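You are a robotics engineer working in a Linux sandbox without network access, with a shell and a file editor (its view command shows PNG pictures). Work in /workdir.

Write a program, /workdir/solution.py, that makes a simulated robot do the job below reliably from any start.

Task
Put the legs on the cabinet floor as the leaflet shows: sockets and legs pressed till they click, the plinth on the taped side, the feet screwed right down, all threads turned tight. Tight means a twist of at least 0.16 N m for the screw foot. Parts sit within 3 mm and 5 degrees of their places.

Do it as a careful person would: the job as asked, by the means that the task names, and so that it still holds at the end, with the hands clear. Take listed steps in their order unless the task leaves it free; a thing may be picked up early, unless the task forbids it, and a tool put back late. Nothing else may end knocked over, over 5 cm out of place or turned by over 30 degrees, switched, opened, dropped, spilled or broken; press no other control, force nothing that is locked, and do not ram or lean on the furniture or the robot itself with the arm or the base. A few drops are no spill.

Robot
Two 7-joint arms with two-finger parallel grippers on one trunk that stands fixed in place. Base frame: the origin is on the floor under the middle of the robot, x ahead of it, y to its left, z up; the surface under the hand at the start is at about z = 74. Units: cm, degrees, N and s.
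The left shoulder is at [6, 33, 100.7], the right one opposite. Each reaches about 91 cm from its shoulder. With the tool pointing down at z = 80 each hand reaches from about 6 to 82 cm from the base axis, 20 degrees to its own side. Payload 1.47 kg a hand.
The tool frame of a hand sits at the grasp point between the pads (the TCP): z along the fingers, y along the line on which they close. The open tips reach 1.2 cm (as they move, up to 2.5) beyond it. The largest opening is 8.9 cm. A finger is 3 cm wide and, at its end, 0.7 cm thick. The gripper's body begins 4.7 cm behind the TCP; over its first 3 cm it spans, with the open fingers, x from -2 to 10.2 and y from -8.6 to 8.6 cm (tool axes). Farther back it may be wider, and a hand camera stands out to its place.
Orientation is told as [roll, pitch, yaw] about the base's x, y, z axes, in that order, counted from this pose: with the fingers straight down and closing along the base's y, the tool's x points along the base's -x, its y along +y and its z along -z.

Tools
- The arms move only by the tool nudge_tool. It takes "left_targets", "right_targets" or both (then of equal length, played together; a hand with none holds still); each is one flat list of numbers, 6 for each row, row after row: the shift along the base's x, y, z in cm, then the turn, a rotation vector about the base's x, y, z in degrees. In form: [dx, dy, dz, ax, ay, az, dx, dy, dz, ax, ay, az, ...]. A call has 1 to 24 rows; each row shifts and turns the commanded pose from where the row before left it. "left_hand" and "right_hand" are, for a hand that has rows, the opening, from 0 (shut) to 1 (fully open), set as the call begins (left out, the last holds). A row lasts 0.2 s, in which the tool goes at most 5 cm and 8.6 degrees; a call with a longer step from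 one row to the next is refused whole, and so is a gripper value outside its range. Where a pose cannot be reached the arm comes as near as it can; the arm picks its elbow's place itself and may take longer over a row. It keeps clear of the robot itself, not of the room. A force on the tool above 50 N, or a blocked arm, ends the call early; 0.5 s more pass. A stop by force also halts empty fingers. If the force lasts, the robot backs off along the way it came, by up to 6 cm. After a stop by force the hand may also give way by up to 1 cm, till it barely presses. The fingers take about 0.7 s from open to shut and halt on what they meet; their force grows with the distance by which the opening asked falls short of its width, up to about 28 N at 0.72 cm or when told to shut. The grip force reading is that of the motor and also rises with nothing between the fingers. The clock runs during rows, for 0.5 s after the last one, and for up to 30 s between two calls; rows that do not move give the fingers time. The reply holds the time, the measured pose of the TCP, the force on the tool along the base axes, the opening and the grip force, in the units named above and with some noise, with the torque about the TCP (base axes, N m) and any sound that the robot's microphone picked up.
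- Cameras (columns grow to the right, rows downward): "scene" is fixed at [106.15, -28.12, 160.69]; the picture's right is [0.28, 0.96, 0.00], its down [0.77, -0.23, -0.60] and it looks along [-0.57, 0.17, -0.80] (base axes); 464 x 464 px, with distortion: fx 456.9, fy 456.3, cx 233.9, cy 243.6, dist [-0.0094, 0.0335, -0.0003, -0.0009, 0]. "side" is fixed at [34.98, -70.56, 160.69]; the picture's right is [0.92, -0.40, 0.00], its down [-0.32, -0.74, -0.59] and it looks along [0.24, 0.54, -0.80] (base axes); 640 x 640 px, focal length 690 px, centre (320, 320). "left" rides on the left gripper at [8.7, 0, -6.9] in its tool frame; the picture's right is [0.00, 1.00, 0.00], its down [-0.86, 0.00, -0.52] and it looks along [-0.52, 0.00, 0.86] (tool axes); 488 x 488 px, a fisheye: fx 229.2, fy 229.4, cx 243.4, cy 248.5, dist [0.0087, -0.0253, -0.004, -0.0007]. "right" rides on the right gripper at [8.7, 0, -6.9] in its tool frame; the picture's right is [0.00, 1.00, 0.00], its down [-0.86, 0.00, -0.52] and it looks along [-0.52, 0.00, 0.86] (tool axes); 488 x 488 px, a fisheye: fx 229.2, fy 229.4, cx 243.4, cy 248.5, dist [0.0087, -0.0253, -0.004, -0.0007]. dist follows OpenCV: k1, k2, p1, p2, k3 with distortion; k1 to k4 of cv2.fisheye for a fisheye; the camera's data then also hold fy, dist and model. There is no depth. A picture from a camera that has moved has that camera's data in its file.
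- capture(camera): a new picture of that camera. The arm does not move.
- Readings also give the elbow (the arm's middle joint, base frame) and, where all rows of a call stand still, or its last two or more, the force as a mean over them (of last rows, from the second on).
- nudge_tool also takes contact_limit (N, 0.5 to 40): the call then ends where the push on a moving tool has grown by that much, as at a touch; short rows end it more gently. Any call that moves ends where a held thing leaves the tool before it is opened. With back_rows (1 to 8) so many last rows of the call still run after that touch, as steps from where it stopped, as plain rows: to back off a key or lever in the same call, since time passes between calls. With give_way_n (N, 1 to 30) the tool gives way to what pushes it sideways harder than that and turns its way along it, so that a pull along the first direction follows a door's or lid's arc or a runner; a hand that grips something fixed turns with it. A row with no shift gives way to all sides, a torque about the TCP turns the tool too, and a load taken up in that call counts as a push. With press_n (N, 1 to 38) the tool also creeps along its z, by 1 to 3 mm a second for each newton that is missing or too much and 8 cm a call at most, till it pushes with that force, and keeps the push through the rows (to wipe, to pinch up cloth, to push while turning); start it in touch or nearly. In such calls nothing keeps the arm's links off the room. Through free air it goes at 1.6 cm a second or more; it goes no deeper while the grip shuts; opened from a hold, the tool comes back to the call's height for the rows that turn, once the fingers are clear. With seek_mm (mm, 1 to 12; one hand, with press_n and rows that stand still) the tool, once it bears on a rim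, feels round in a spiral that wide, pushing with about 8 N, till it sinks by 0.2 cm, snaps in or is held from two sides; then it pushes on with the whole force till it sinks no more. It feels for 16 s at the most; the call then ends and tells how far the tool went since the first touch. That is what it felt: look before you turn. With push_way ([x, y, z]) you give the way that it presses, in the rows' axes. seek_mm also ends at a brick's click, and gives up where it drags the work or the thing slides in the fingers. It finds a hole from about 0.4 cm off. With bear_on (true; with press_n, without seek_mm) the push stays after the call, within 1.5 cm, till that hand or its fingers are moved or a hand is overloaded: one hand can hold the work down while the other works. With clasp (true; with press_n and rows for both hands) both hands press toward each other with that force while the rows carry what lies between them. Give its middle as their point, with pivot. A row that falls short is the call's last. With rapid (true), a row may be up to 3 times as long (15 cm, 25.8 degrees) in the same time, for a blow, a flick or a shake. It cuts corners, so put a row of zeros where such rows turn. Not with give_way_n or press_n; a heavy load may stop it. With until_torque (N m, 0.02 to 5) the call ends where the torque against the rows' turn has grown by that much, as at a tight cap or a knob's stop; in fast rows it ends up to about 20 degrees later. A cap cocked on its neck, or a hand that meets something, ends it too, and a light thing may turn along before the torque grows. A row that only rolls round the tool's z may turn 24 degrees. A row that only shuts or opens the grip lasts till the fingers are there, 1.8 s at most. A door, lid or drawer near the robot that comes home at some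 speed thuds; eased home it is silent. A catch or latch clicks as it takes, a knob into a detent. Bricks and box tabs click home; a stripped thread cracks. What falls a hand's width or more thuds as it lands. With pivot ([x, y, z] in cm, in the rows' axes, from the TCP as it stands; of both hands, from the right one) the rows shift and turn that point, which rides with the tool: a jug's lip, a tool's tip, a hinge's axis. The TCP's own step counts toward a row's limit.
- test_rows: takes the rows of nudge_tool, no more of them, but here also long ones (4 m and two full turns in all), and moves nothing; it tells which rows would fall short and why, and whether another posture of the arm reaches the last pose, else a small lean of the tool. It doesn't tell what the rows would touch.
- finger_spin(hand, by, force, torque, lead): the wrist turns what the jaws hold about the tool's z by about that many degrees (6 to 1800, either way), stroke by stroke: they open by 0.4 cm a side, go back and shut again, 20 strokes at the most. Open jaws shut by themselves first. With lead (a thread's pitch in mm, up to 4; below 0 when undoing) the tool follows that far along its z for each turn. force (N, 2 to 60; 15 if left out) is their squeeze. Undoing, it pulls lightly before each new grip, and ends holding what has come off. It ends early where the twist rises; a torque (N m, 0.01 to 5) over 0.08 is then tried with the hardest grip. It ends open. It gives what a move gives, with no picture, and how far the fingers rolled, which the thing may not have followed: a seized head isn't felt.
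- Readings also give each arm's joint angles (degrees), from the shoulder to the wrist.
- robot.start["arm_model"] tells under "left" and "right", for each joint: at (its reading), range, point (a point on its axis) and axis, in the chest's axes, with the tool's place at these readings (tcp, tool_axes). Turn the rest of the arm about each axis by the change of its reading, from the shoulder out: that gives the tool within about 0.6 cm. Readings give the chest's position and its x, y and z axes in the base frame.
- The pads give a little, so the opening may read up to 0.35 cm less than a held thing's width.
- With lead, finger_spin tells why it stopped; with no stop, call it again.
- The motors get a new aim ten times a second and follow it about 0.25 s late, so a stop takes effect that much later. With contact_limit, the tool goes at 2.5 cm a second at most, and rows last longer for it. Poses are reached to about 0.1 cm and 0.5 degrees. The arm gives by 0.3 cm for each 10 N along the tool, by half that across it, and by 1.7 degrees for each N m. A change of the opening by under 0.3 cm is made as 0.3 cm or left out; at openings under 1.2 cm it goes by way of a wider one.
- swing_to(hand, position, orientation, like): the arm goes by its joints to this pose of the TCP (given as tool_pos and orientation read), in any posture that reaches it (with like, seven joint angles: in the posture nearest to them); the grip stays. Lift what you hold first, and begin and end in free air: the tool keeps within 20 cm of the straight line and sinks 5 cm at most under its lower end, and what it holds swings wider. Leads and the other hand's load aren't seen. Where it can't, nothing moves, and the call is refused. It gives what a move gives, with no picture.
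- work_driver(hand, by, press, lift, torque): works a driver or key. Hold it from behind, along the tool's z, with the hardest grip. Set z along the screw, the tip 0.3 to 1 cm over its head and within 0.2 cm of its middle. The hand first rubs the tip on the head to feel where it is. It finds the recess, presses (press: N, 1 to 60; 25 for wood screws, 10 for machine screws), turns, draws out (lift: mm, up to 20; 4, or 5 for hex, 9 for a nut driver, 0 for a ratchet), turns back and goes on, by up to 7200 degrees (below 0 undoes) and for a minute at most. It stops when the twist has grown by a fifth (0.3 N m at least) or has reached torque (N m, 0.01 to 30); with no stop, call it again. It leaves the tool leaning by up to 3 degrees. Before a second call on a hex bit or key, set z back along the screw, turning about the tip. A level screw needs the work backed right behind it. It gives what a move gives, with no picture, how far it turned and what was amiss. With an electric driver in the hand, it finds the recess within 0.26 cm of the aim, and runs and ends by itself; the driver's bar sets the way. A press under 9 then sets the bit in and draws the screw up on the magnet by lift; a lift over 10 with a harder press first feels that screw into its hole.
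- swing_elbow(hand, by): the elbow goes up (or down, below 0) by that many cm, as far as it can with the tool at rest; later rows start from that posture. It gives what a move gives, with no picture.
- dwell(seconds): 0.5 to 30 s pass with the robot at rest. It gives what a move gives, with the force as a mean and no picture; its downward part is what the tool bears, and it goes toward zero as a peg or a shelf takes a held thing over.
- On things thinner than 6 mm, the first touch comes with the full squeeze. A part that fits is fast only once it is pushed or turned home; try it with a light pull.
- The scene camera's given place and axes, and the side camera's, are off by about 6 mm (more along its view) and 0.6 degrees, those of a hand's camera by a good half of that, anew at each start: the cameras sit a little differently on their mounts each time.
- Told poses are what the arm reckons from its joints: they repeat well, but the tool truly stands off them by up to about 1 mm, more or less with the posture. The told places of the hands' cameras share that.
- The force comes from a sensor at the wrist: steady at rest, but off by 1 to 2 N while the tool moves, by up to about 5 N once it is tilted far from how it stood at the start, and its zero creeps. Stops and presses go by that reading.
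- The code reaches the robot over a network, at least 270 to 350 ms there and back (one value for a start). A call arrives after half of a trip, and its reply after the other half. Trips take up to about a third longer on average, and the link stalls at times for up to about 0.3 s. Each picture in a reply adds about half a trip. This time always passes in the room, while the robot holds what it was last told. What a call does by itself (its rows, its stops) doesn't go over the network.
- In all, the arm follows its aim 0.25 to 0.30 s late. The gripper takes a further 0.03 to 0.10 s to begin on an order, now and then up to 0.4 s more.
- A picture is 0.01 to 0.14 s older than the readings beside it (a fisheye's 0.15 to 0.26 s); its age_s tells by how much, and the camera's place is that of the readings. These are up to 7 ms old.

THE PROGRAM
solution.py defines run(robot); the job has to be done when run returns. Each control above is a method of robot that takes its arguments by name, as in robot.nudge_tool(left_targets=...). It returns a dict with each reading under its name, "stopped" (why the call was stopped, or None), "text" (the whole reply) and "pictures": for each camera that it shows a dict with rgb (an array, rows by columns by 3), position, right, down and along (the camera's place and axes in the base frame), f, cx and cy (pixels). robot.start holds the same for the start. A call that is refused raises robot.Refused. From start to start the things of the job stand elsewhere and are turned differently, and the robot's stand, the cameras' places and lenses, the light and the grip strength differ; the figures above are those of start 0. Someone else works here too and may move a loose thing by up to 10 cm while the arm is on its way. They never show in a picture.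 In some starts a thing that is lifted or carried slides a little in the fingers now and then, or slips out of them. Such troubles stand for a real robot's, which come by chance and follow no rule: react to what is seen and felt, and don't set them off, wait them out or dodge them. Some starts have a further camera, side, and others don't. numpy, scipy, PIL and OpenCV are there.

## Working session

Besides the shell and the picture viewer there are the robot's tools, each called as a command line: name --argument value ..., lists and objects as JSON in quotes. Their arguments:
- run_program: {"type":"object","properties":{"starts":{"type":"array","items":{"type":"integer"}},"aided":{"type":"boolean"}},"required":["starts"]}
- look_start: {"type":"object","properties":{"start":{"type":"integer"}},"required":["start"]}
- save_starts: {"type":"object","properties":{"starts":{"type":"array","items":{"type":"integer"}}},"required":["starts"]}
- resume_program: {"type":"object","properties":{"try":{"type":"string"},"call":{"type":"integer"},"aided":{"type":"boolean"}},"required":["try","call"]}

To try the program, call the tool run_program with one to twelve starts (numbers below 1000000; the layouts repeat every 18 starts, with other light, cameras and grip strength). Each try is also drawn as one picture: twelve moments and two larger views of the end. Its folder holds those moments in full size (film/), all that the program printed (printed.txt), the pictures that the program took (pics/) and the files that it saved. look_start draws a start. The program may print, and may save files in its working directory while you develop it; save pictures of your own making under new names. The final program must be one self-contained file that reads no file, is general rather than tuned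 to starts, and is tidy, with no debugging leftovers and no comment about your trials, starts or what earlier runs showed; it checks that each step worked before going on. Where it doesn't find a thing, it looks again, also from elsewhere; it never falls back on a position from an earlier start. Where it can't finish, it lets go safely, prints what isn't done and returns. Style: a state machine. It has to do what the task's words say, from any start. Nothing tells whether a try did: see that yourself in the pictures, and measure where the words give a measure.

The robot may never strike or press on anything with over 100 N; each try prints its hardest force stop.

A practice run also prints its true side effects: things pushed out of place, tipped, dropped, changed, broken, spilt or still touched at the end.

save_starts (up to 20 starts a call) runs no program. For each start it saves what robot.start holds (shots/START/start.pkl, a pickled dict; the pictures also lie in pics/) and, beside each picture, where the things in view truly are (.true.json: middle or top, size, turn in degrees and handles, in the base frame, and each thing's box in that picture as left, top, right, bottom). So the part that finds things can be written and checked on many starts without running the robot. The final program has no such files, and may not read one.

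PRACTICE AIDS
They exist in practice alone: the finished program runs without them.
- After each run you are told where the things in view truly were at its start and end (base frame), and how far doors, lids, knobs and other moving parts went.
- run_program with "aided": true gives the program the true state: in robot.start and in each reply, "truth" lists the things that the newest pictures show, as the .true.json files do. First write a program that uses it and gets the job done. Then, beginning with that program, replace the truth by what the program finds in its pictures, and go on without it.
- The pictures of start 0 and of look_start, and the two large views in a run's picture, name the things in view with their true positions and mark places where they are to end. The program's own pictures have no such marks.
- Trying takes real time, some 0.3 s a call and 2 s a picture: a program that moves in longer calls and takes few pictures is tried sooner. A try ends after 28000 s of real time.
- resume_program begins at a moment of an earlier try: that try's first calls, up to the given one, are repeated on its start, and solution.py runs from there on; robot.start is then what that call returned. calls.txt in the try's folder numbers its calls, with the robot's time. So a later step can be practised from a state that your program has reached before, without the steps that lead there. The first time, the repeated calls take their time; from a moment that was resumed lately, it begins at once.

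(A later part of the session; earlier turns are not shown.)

View /workdir/dev/v/a.png

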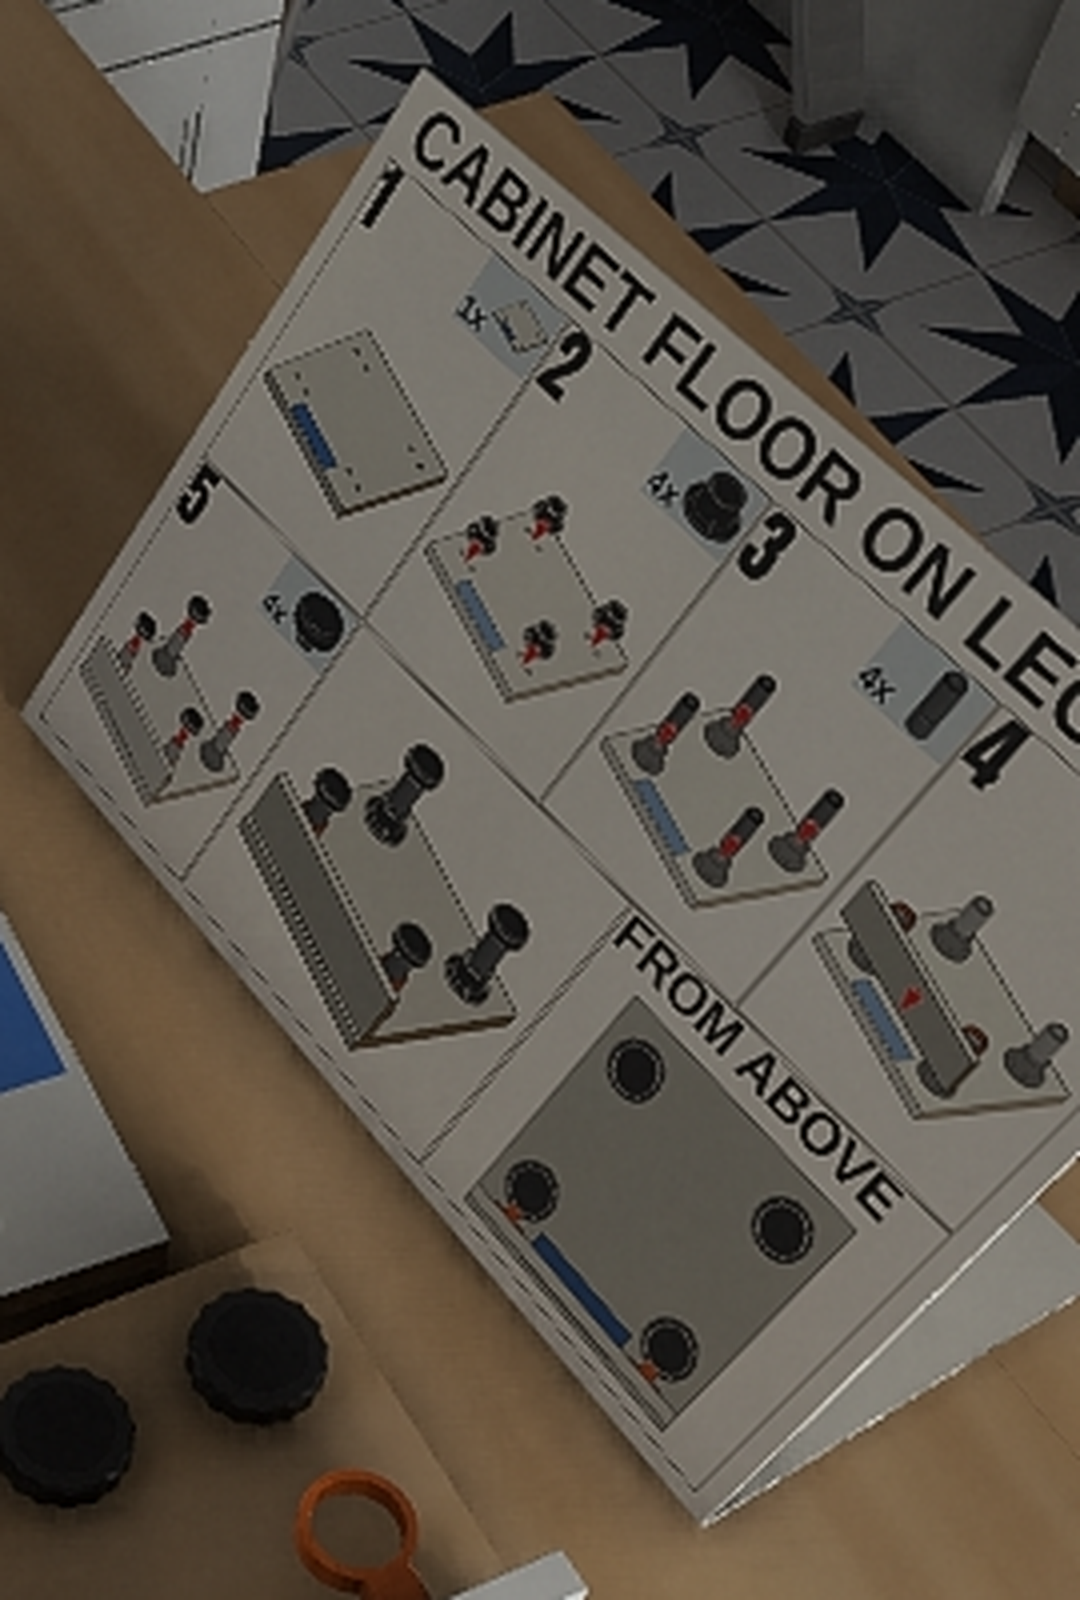

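View /workdir/dev/v/b.png

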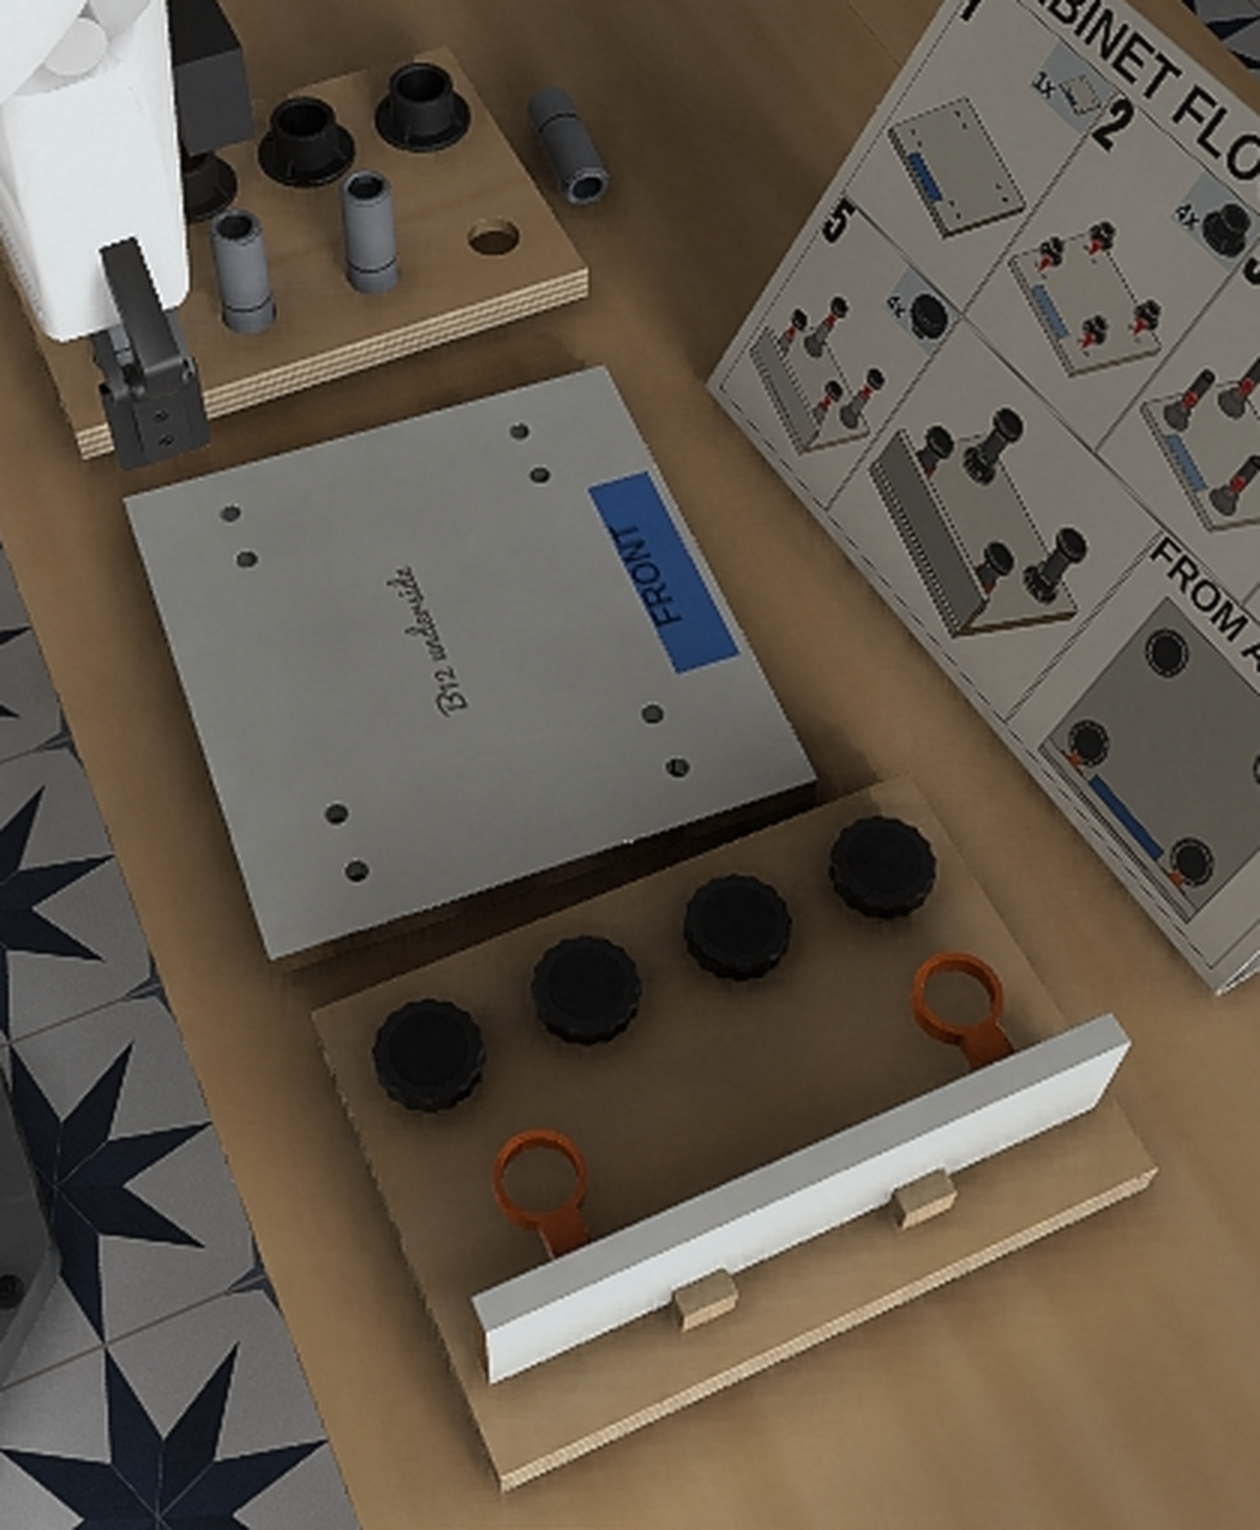

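```bash
cd /workdir; sed -n 120,330p dev/truth.txt | grep -v -e "screw foot" | cut -c1-100; python3 -c "
from PIL import Image
import os
for cam in ['scene','left','right','side']:
  for part in range(2):
    W=Image.new('RGB',(3*500,3*500))
    for i in range(9):
        s=part*9+i
        f=f'shots/{s}/pics/000_{cam}.png'
        if os.path.exists(f): W.paste(Image.open(f).resize((500,500)),((i%3)*500,(i//3)*500))
    W.save(f'dev/v/m_{cam}{part}.png')
"
```

```text
   cabinet floor panel [58.6, -11.9, 74.9] [28.0, 27.0, 1.8] -89.0 0 {}
   cabinet leg [45.4, 8.5, 79.3] [2.9, 2.9, 7.8] -90.0 0 {}
   cabinet leg [52.8, 8.5, 79.3] [2.9, 2.9, 7.8] -90.0 0 {}
   cabinet leg [60.2, 8.5, 79.3] [2.9, 2.9, 7.8] -90.0 0 {}
   cabinet leg [76.2, 8.8, 75.4] [2.9, 2.9, 7.8] 81.0 90 {}
   foot board [56.8, -41.4, 76.1] [21.0, 30.0, 4.2] -95.0 0 {}
   leg board [56.5, 14.5, 75.2] [21.0, 30.0, 2.4] -90.0 0 {}
   leg socket [45.4, 19.3, 77.2] [5.8, 5.8, 3.9] -90.0 0 {}
   leg socket [52.8, 19.3, 77.2] [5.8, 5.8, 3.9] -90.0 0 {}
   leg socket [60.2, 19.3, 77.2] [5.8, 5.8, 3.9] -90.0 0 {}
   leg socket [67.6, 19.3, 77.2] [5.8, 5.8, 3.9] -90.0 0 {}
   plinth board [56.5, -45.0, 79.8] [28.0, 7.2, 6.8] -5.0 0 {}
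=== start 8 ['left', 'right', 'scene', 'side']
   cabinet floor panel [49.3, -19.4, 74.9] [28.0, 27.0, 1.8] -85.0 0 {}
   cabinet leg [41.9, 4.6, 79.3] [2.9, 2.9, 7.8] -88.0 0 {}
   cabinet leg [49.3, 4.8, 79.3] [2.9, 2.9, 7.8] -88.0 0 {}
   cabinet leg [56.7, 5.1, 79.3] [2.9, 2.9, 7.8] -88.0 0 {}
   cabinet leg [73.3, 14.9, 75.4] [2.9, 2.9, 7.8] 17.0 90 {}
   foot board [51.8, -48.2, 76.1] [21.0, 30.0, 4.2] -86.0 0 {}
   leg board [52.8, 11.0, 75.2] [21.0, 30.0, 2.4] -88.0 0 {}
   leg socket [41.5, 15.4, 77.2] [5.8, 5.8, 3.9] -88.0 0 {}
   leg socket [48.9, 15.6, 77.2] [5.8, 5.8, 3.9] -88.0 0 {}
   leg socket [56.3, 15.9, 77.2] [5.8, 5.8, 3.9] -88.0 0 {}
   leg socket [63.7, 16.2, 77.2] [5.8, 5.8, 3.9] -88.0 0 {}
   plinth board [52.0, -51.8, 79.8] [28.0, 7.2, 6.8] 4.0 0 {}
=== start 9 ['left', 'right', 'scene', 'side']
   cabinet floor panel [64.9, -9.3, 74.9] [28.0, 27.0, 1.8] -174.0 0 {}
   cabinet leg [56.2, 14.2, 79.3] [2.9, 2.9, 7.8] -93.0 0 {}
   cabinet leg [63.6, 13.8, 79.3] [2.9, 2.9, 7.8] -93.0 0 {}
   cabinet leg [71.0, 13.4, 79.3] [2.9, 2.9, 7.8] -93.0 0 {}
   cabinet leg [86.0, 17.5, 75.4] [2.9, 2.9, 7.8] 2.0 90 {}
   foot board [64.3, -37.7, 76.1] [21.0, 30.0, 4.2] -88.0 0 {}
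   leg board [67.6, 19.6, 75.2] [21.0, 30.0, 2.4] -93.0 0 {}
   leg socket [56.7, 25.0, 77.2] [5.8, 5.8, 3.9] -93.0 0 {}
   leg socket [64.1, 24.6, 77.2] [5.8, 5.8, 3.9] -93.0 0 {}
   leg socket [71.5, 24.2, 77.2] [5.8, 5.8, 3.9] -93.0 0 {}
   leg socket [78.9, 23.8, 77.2] [5.8, 5.8, 3.9] -93.0 0 {}
   plinth board [64.5, -41.2, 79.8] [28.0, 7.2, 6.8] 2.0 0 {}
=== start 10 ['left', 'right', 'scene', 'side']
   cabinet floor panel [58.6, -18.2, 74.9] [28.0, 27.0, 1.8] -96.0 0 {}
   cabinet leg [50.4, 3.5, 79.3] [2.9, 2.9, 7.8] -90.0 0 {}
   cabinet leg [57.8, 3.5, 79.3] [2.9, 2.9, 7.8] -90.0 0 {}
   cabinet leg [65.2, 3.5, 79.3] [2.9, 2.9, 7.8] -90.0 0 {}
   cabinet leg [79.3, 11.7, 75.4] [2.9, 2.9, 7.8] -4.0 90 {}
   leg socket [50.4, 14.3, 77.2] [5.8, 5.8, 3.9] -90.0 0 {}
   leg socket [57.8, 14.3, 77.2] [5.8, 5.8, 3.9] -90.0 0 {}
   leg socket [65.2, 14.3, 77.2] [5.8, 5.8, 3.9] -90.0 0 {}
   leg socket [72.6, 14.3, 77.2] [5.8, 5.8, 3.9] -90.0 0 {}
   plinth board [61.1, -50.3, 79.8] [28.0, 7.2, 6.8] -1.0 0 {}
=== start 11 ['left', 'right', 'scene', 'side']
   cabinet floor panel [59.7, -8.3, 74.9] [28.0, 27.0, 1.8] -93.0 0 {}
   cabinet leg [47.0, 14.3, 79.3] [2.9, 2.9, 7.8] -91.0 0 {}
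   cabinet leg [54.4, 14.2, 79.3] [2.9, 2.9, 7.8] -91.0 0 {}
   cabinet leg [61.8, 14.0, 79.3] [2.9, 2.9, 7.8] -91.0 0 {}
   cabinet leg [69.2, 13.8, 79.3] [2.9, 2.9, 7.8] -91.0 0 {}
   leg board [58.2, 20.1, 75.2] [21.0, 30.0, 2.4] -91.0 0 {}
   leg socket [47.2, 25.1, 77.2] [5.8, 5.8, 3.9] -91.0 0 {}
   leg socket [54.6, 25.0, 77.2] [5.8, 5.8, 3.9] -91.0 0 {}
   leg socket [62.0, 24.8, 77.2] [5.8, 5.8, 3.9] -91.0 0 {}
   leg socket [69.4, 24.6, 77.2] [5.8, 5.8, 3.9] -91.0 0 {}
   plinth board [54.6, -39.8, 79.8] [28.0, 7.2, 6.8] 2.0 0 {}
=== start 12 ['left', 'right', 'scene', 'side']
   cabinet floor panel [59.6, -13.3, 74.9] [28.0, 27.0, 1.8] -92.0 0 {}
   cabinet leg [45.4, 8.5, 79.3] [2.9, 2.9, 7.8] -90.0 0 {}
   cabinet leg [52.8, 8.5, 79.3] [2.9, 2.9, 7.8] -90.0 0 {}
   cabinet leg [60.2, 8.5, 79.3] [2.9, 2.9, 7.8] -90.0 0 {}
   cabinet leg [75.4, 12.7, 75.4] [2.9, 2.9, 7.8] 126.0 90 {}
   foot board [55.7, -42.3, 76.1] [21.0, 30.0, 4.2] -93.0 0 {}
   leg board [56.5, 14.5, 75.2] [21.0, 30.0, 2.4] -90.0 0 {}
   leg socket [45.4, 19.3, 77.2] [5.8, 5.8, 3.9] -90.0 0 {}
   leg socket [52.8, 19.3, 77.2] [5.8, 5.8, 3.9] -90.0 0 {}
   leg socket [60.2, 19.3, 77.2] [5.8, 5.8, 3.9] -90.0 0 {}
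   leg socket [67.6, 19.3, 77.2] [5.8, 5.8, 3.9] -90.0 0 {}
   plinth board [55.5, -45.9, 79.8] [28.0, 7.2, 6.8] -3.0 0 {}
=== start 13 ['left', 'right', 'scene', 'side']
   cabinet floor panel [55.8, -2.2, 74.9] [28.0, 27.0, 1.8] -1.0 0 {}
   cabinet leg [46.0, 18.6, 79.3] [2.9, 2.9, 7.8] -90.0 0 {}
   cabinet leg [53.4, 18.7, 79.3] [2.9, 2.9, 7.8] -90.0 0 {}
   cabinet leg [60.8, 18.7, 79.3] [2.9, 2.9, 7.8] -90.0 0 {}
   cabinet leg [74.9, 17.4, 75.4] [2.9, 2.9, 7.8] -14.0 90 {}
   foot board [58.0, -31.2, 76.1] [21.0, 30.0, 4.2] -93.0 0 {}
   leg board [57.1, 24.7, 75.2] [21.0, 30.0, 2.4] -90.0 0 {}
   leg socket [45.9, 29.4, 77.2] [5.8, 5.8, 3.9] -90.0 0 {}
   leg socket [53.3, 29.5, 77.2] [5.8, 5.8, 3.9] -90.0 0 {}
   leg socket [60.7, 29.5, 77.2] [5.8, 5.8, 3.9] -90.0 0 {}
   leg socket [68.1, 29.5, 77.2] [5.8, 5.8, 3.9] -90.0 0 {}
   plinth board [57.8, -34.8, 79.8] [28.0, 7.2, 6.8] -3.0 0 {}
=== start 14 ['left', 'right', 'scene', 'side']
   cabinet floor panel [68.6, -3.9, 74.9] [28.0, 27.0, 1.8] -91.0 0 {}
   cabinet leg [55.4, 18.5, 79.3] [2.9, 2.9, 7.8] -90.0 0 {}
   cabinet leg [62.8, 18.5, 79.3] [2.9, 2.9, 7.8] -90.0 0 {}
   cabinet leg [70.2, 18.5, 79.3] [2.9, 2.9, 7.8] -90.0 0 {}
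   cabinet leg [89.1, 19.0, 75.4] [2.9, 2.9, 7.8] 76.0 90 {}
   foot board [66.5, -33.2, 76.1] [21.0, 30.0, 4.2] -81.0 0 {}
   leg board [66.5, 24.5, 75.2] [21.0, 30.0, 2.4] -90.0 0 {}
   leg socket [55.4, 29.3, 77.2] [5.8, 5.8, 3.9] -90.0 0 {}
   leg socket [62.8, 29.3, 77.2] [5.8, 5.8, 3.9] -90.0 0 {}
   leg socket [70.2, 29.3, 77.2] [5.8, 5.8, 3.9] -90.0 0 {}
   leg socket [77.6, 29.3, 77.2] [5.8, 5.8, 3.9] -90.0 0 {}
   plinth board [67.0, -36.7, 79.8] [28.0, 7.2, 6.8] 9.0 0 {}
=== start 15 ['left', 'right', 'scene', 'side']
   cabinet floor panel [49.2, -18.3, 74.9] [28.0, 27.0, 1.8] -101.0 0 {}
   cabinet leg [42.5, 5.2, 79.3] [2.9, 2.9, 7.8] -90.0 0 {}
   cabinet leg [49.9, 5.3, 79.3] [2.9, 2.9, 7.8] -90.0 0 {}
   cabinet leg [57.3, 5.3, 79.3] [2.9, 2.9, 7.8] -90.0 0 {}
   cabinet leg [71.8, 15.6, 75.4] [2.9, 2.9, 7.8] 30.0 90 {}
   foot board [51.5, -47.5, 76.1] [21.0, 30.0, 4.2] -90.0 0 {}
   leg board [53.6, 11.3, 75.2] [21.0, 30.0, 2.4] -90.0 0 {}
   leg socket [42.4, 16.0, 77.2] [5.8, 5.8, 3.9] -90.0 0 {}
   leg socket [49.8, 16.1, 77.2] [5.8, 5.8, 3.9] -90.0 0 {}
   leg socket [57.2, 16.1, 77.2] [5.8, 5.8, 3.9] -90.0 0 {}
   leg socket [64.6, 16.2, 77.2] [5.8, 5.8, 3.9] -90.0 0 {}
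   plinth board [51.5, -51.1, 79.8] [28.0, 7.2, 6.8] 0.0 0 {}
=== start 16 ['left', 'right', 'scene', 'side']
   cabinet floor panel [60.0, -18.6, 74.9] [28.0, 27.0, 1.8] -88.0 0 {}
   cabinet leg [50.4, 3.5, 79.3] [2.9, 2.9, 7.8] -90.0 0 {}
   cabinet leg [57.8, 3.5, 79.3] [2.9, 2.9, 7.8] -90.0 0 {}
   cabinet leg [65.2, 3.5, 79.3] [2.9, 2.9, 7.8] -90.0 0 {}
   cabinet leg [80.1, 5.7, 75.4] [2.9, 2.9, 7.8] -5.0 90 {}
   leg board [61.5, 9.5, 75.2] [21.0, 30.0, 2.4] -90.0 0 {}
   leg socket [50.4, 14.3, 77.2] [5.8, 5.8, 3.9] -90.0 0 {}
   leg socket [57.8, 14.3, 77.2] [5.8, 5.8, 3.9] -90.0 0 {}
   leg socket [65.2, 14.3, 77.2] [5.8, 5.8, 3.9] -90.0 0 {}
   leg socket [72.6, 14.3, 77.2] [5.8, 5.8, 3.9] -90.0 0 {}
   plinth board [62.2, -52.4, 79.8] [28.0, 7.2, 6.8] 6.0 0 {}
=== start 17 ['left', 'right', 'scene', 'side']
   cabinet floor panel [56.6, -13.5, 74.9] [28.0, 27.0, 1.8] -8.0 0 {}
   cabinet leg [45.4, 8.5, 79.3] [2.9, 2.9, 7.8] -90.0 0 {}
   cabinet leg [52.8, 8.5, 79.3] [2.9, 2.9, 7.8] -90.0 0 {}
   cabinet leg [60.2, 8.5, 79.3] [2.9, 2.9, 7.8] -90.0 0 {}
   cabinet leg [74.0, 10.3, 75.4] [2.9, 2.9, 7.8] 1.0 90 {}
   foot board [56.5, -42.5, 76.1] [21.0, 30.0, 4.2] -90.0 0 {}
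   leg board [56.5, 14.5, 75.2] [21.0, 30.0, 2.4] -90.0 0 {}
   leg socket [45.4, 19.3, 77.2] [5.8, 5.8, 3.9] -90.0 0 {}
   leg socket [52.8, 19.3, 77.2] [5.8, 5.8, 3.9] -90.0 0 {}
   leg socket [60.2, 19.3, 77.2] [5.8, 5.8, 3.9] -90.0 0 {}
   leg socket [67.6, 19.3, 77.2] [5.8, 5.8, 3.9] -90.0 0 {}
   plinth board [56.5, -46.1, 79.8] [28.0, 7.2, 6.8] 0.0 0 {}
```

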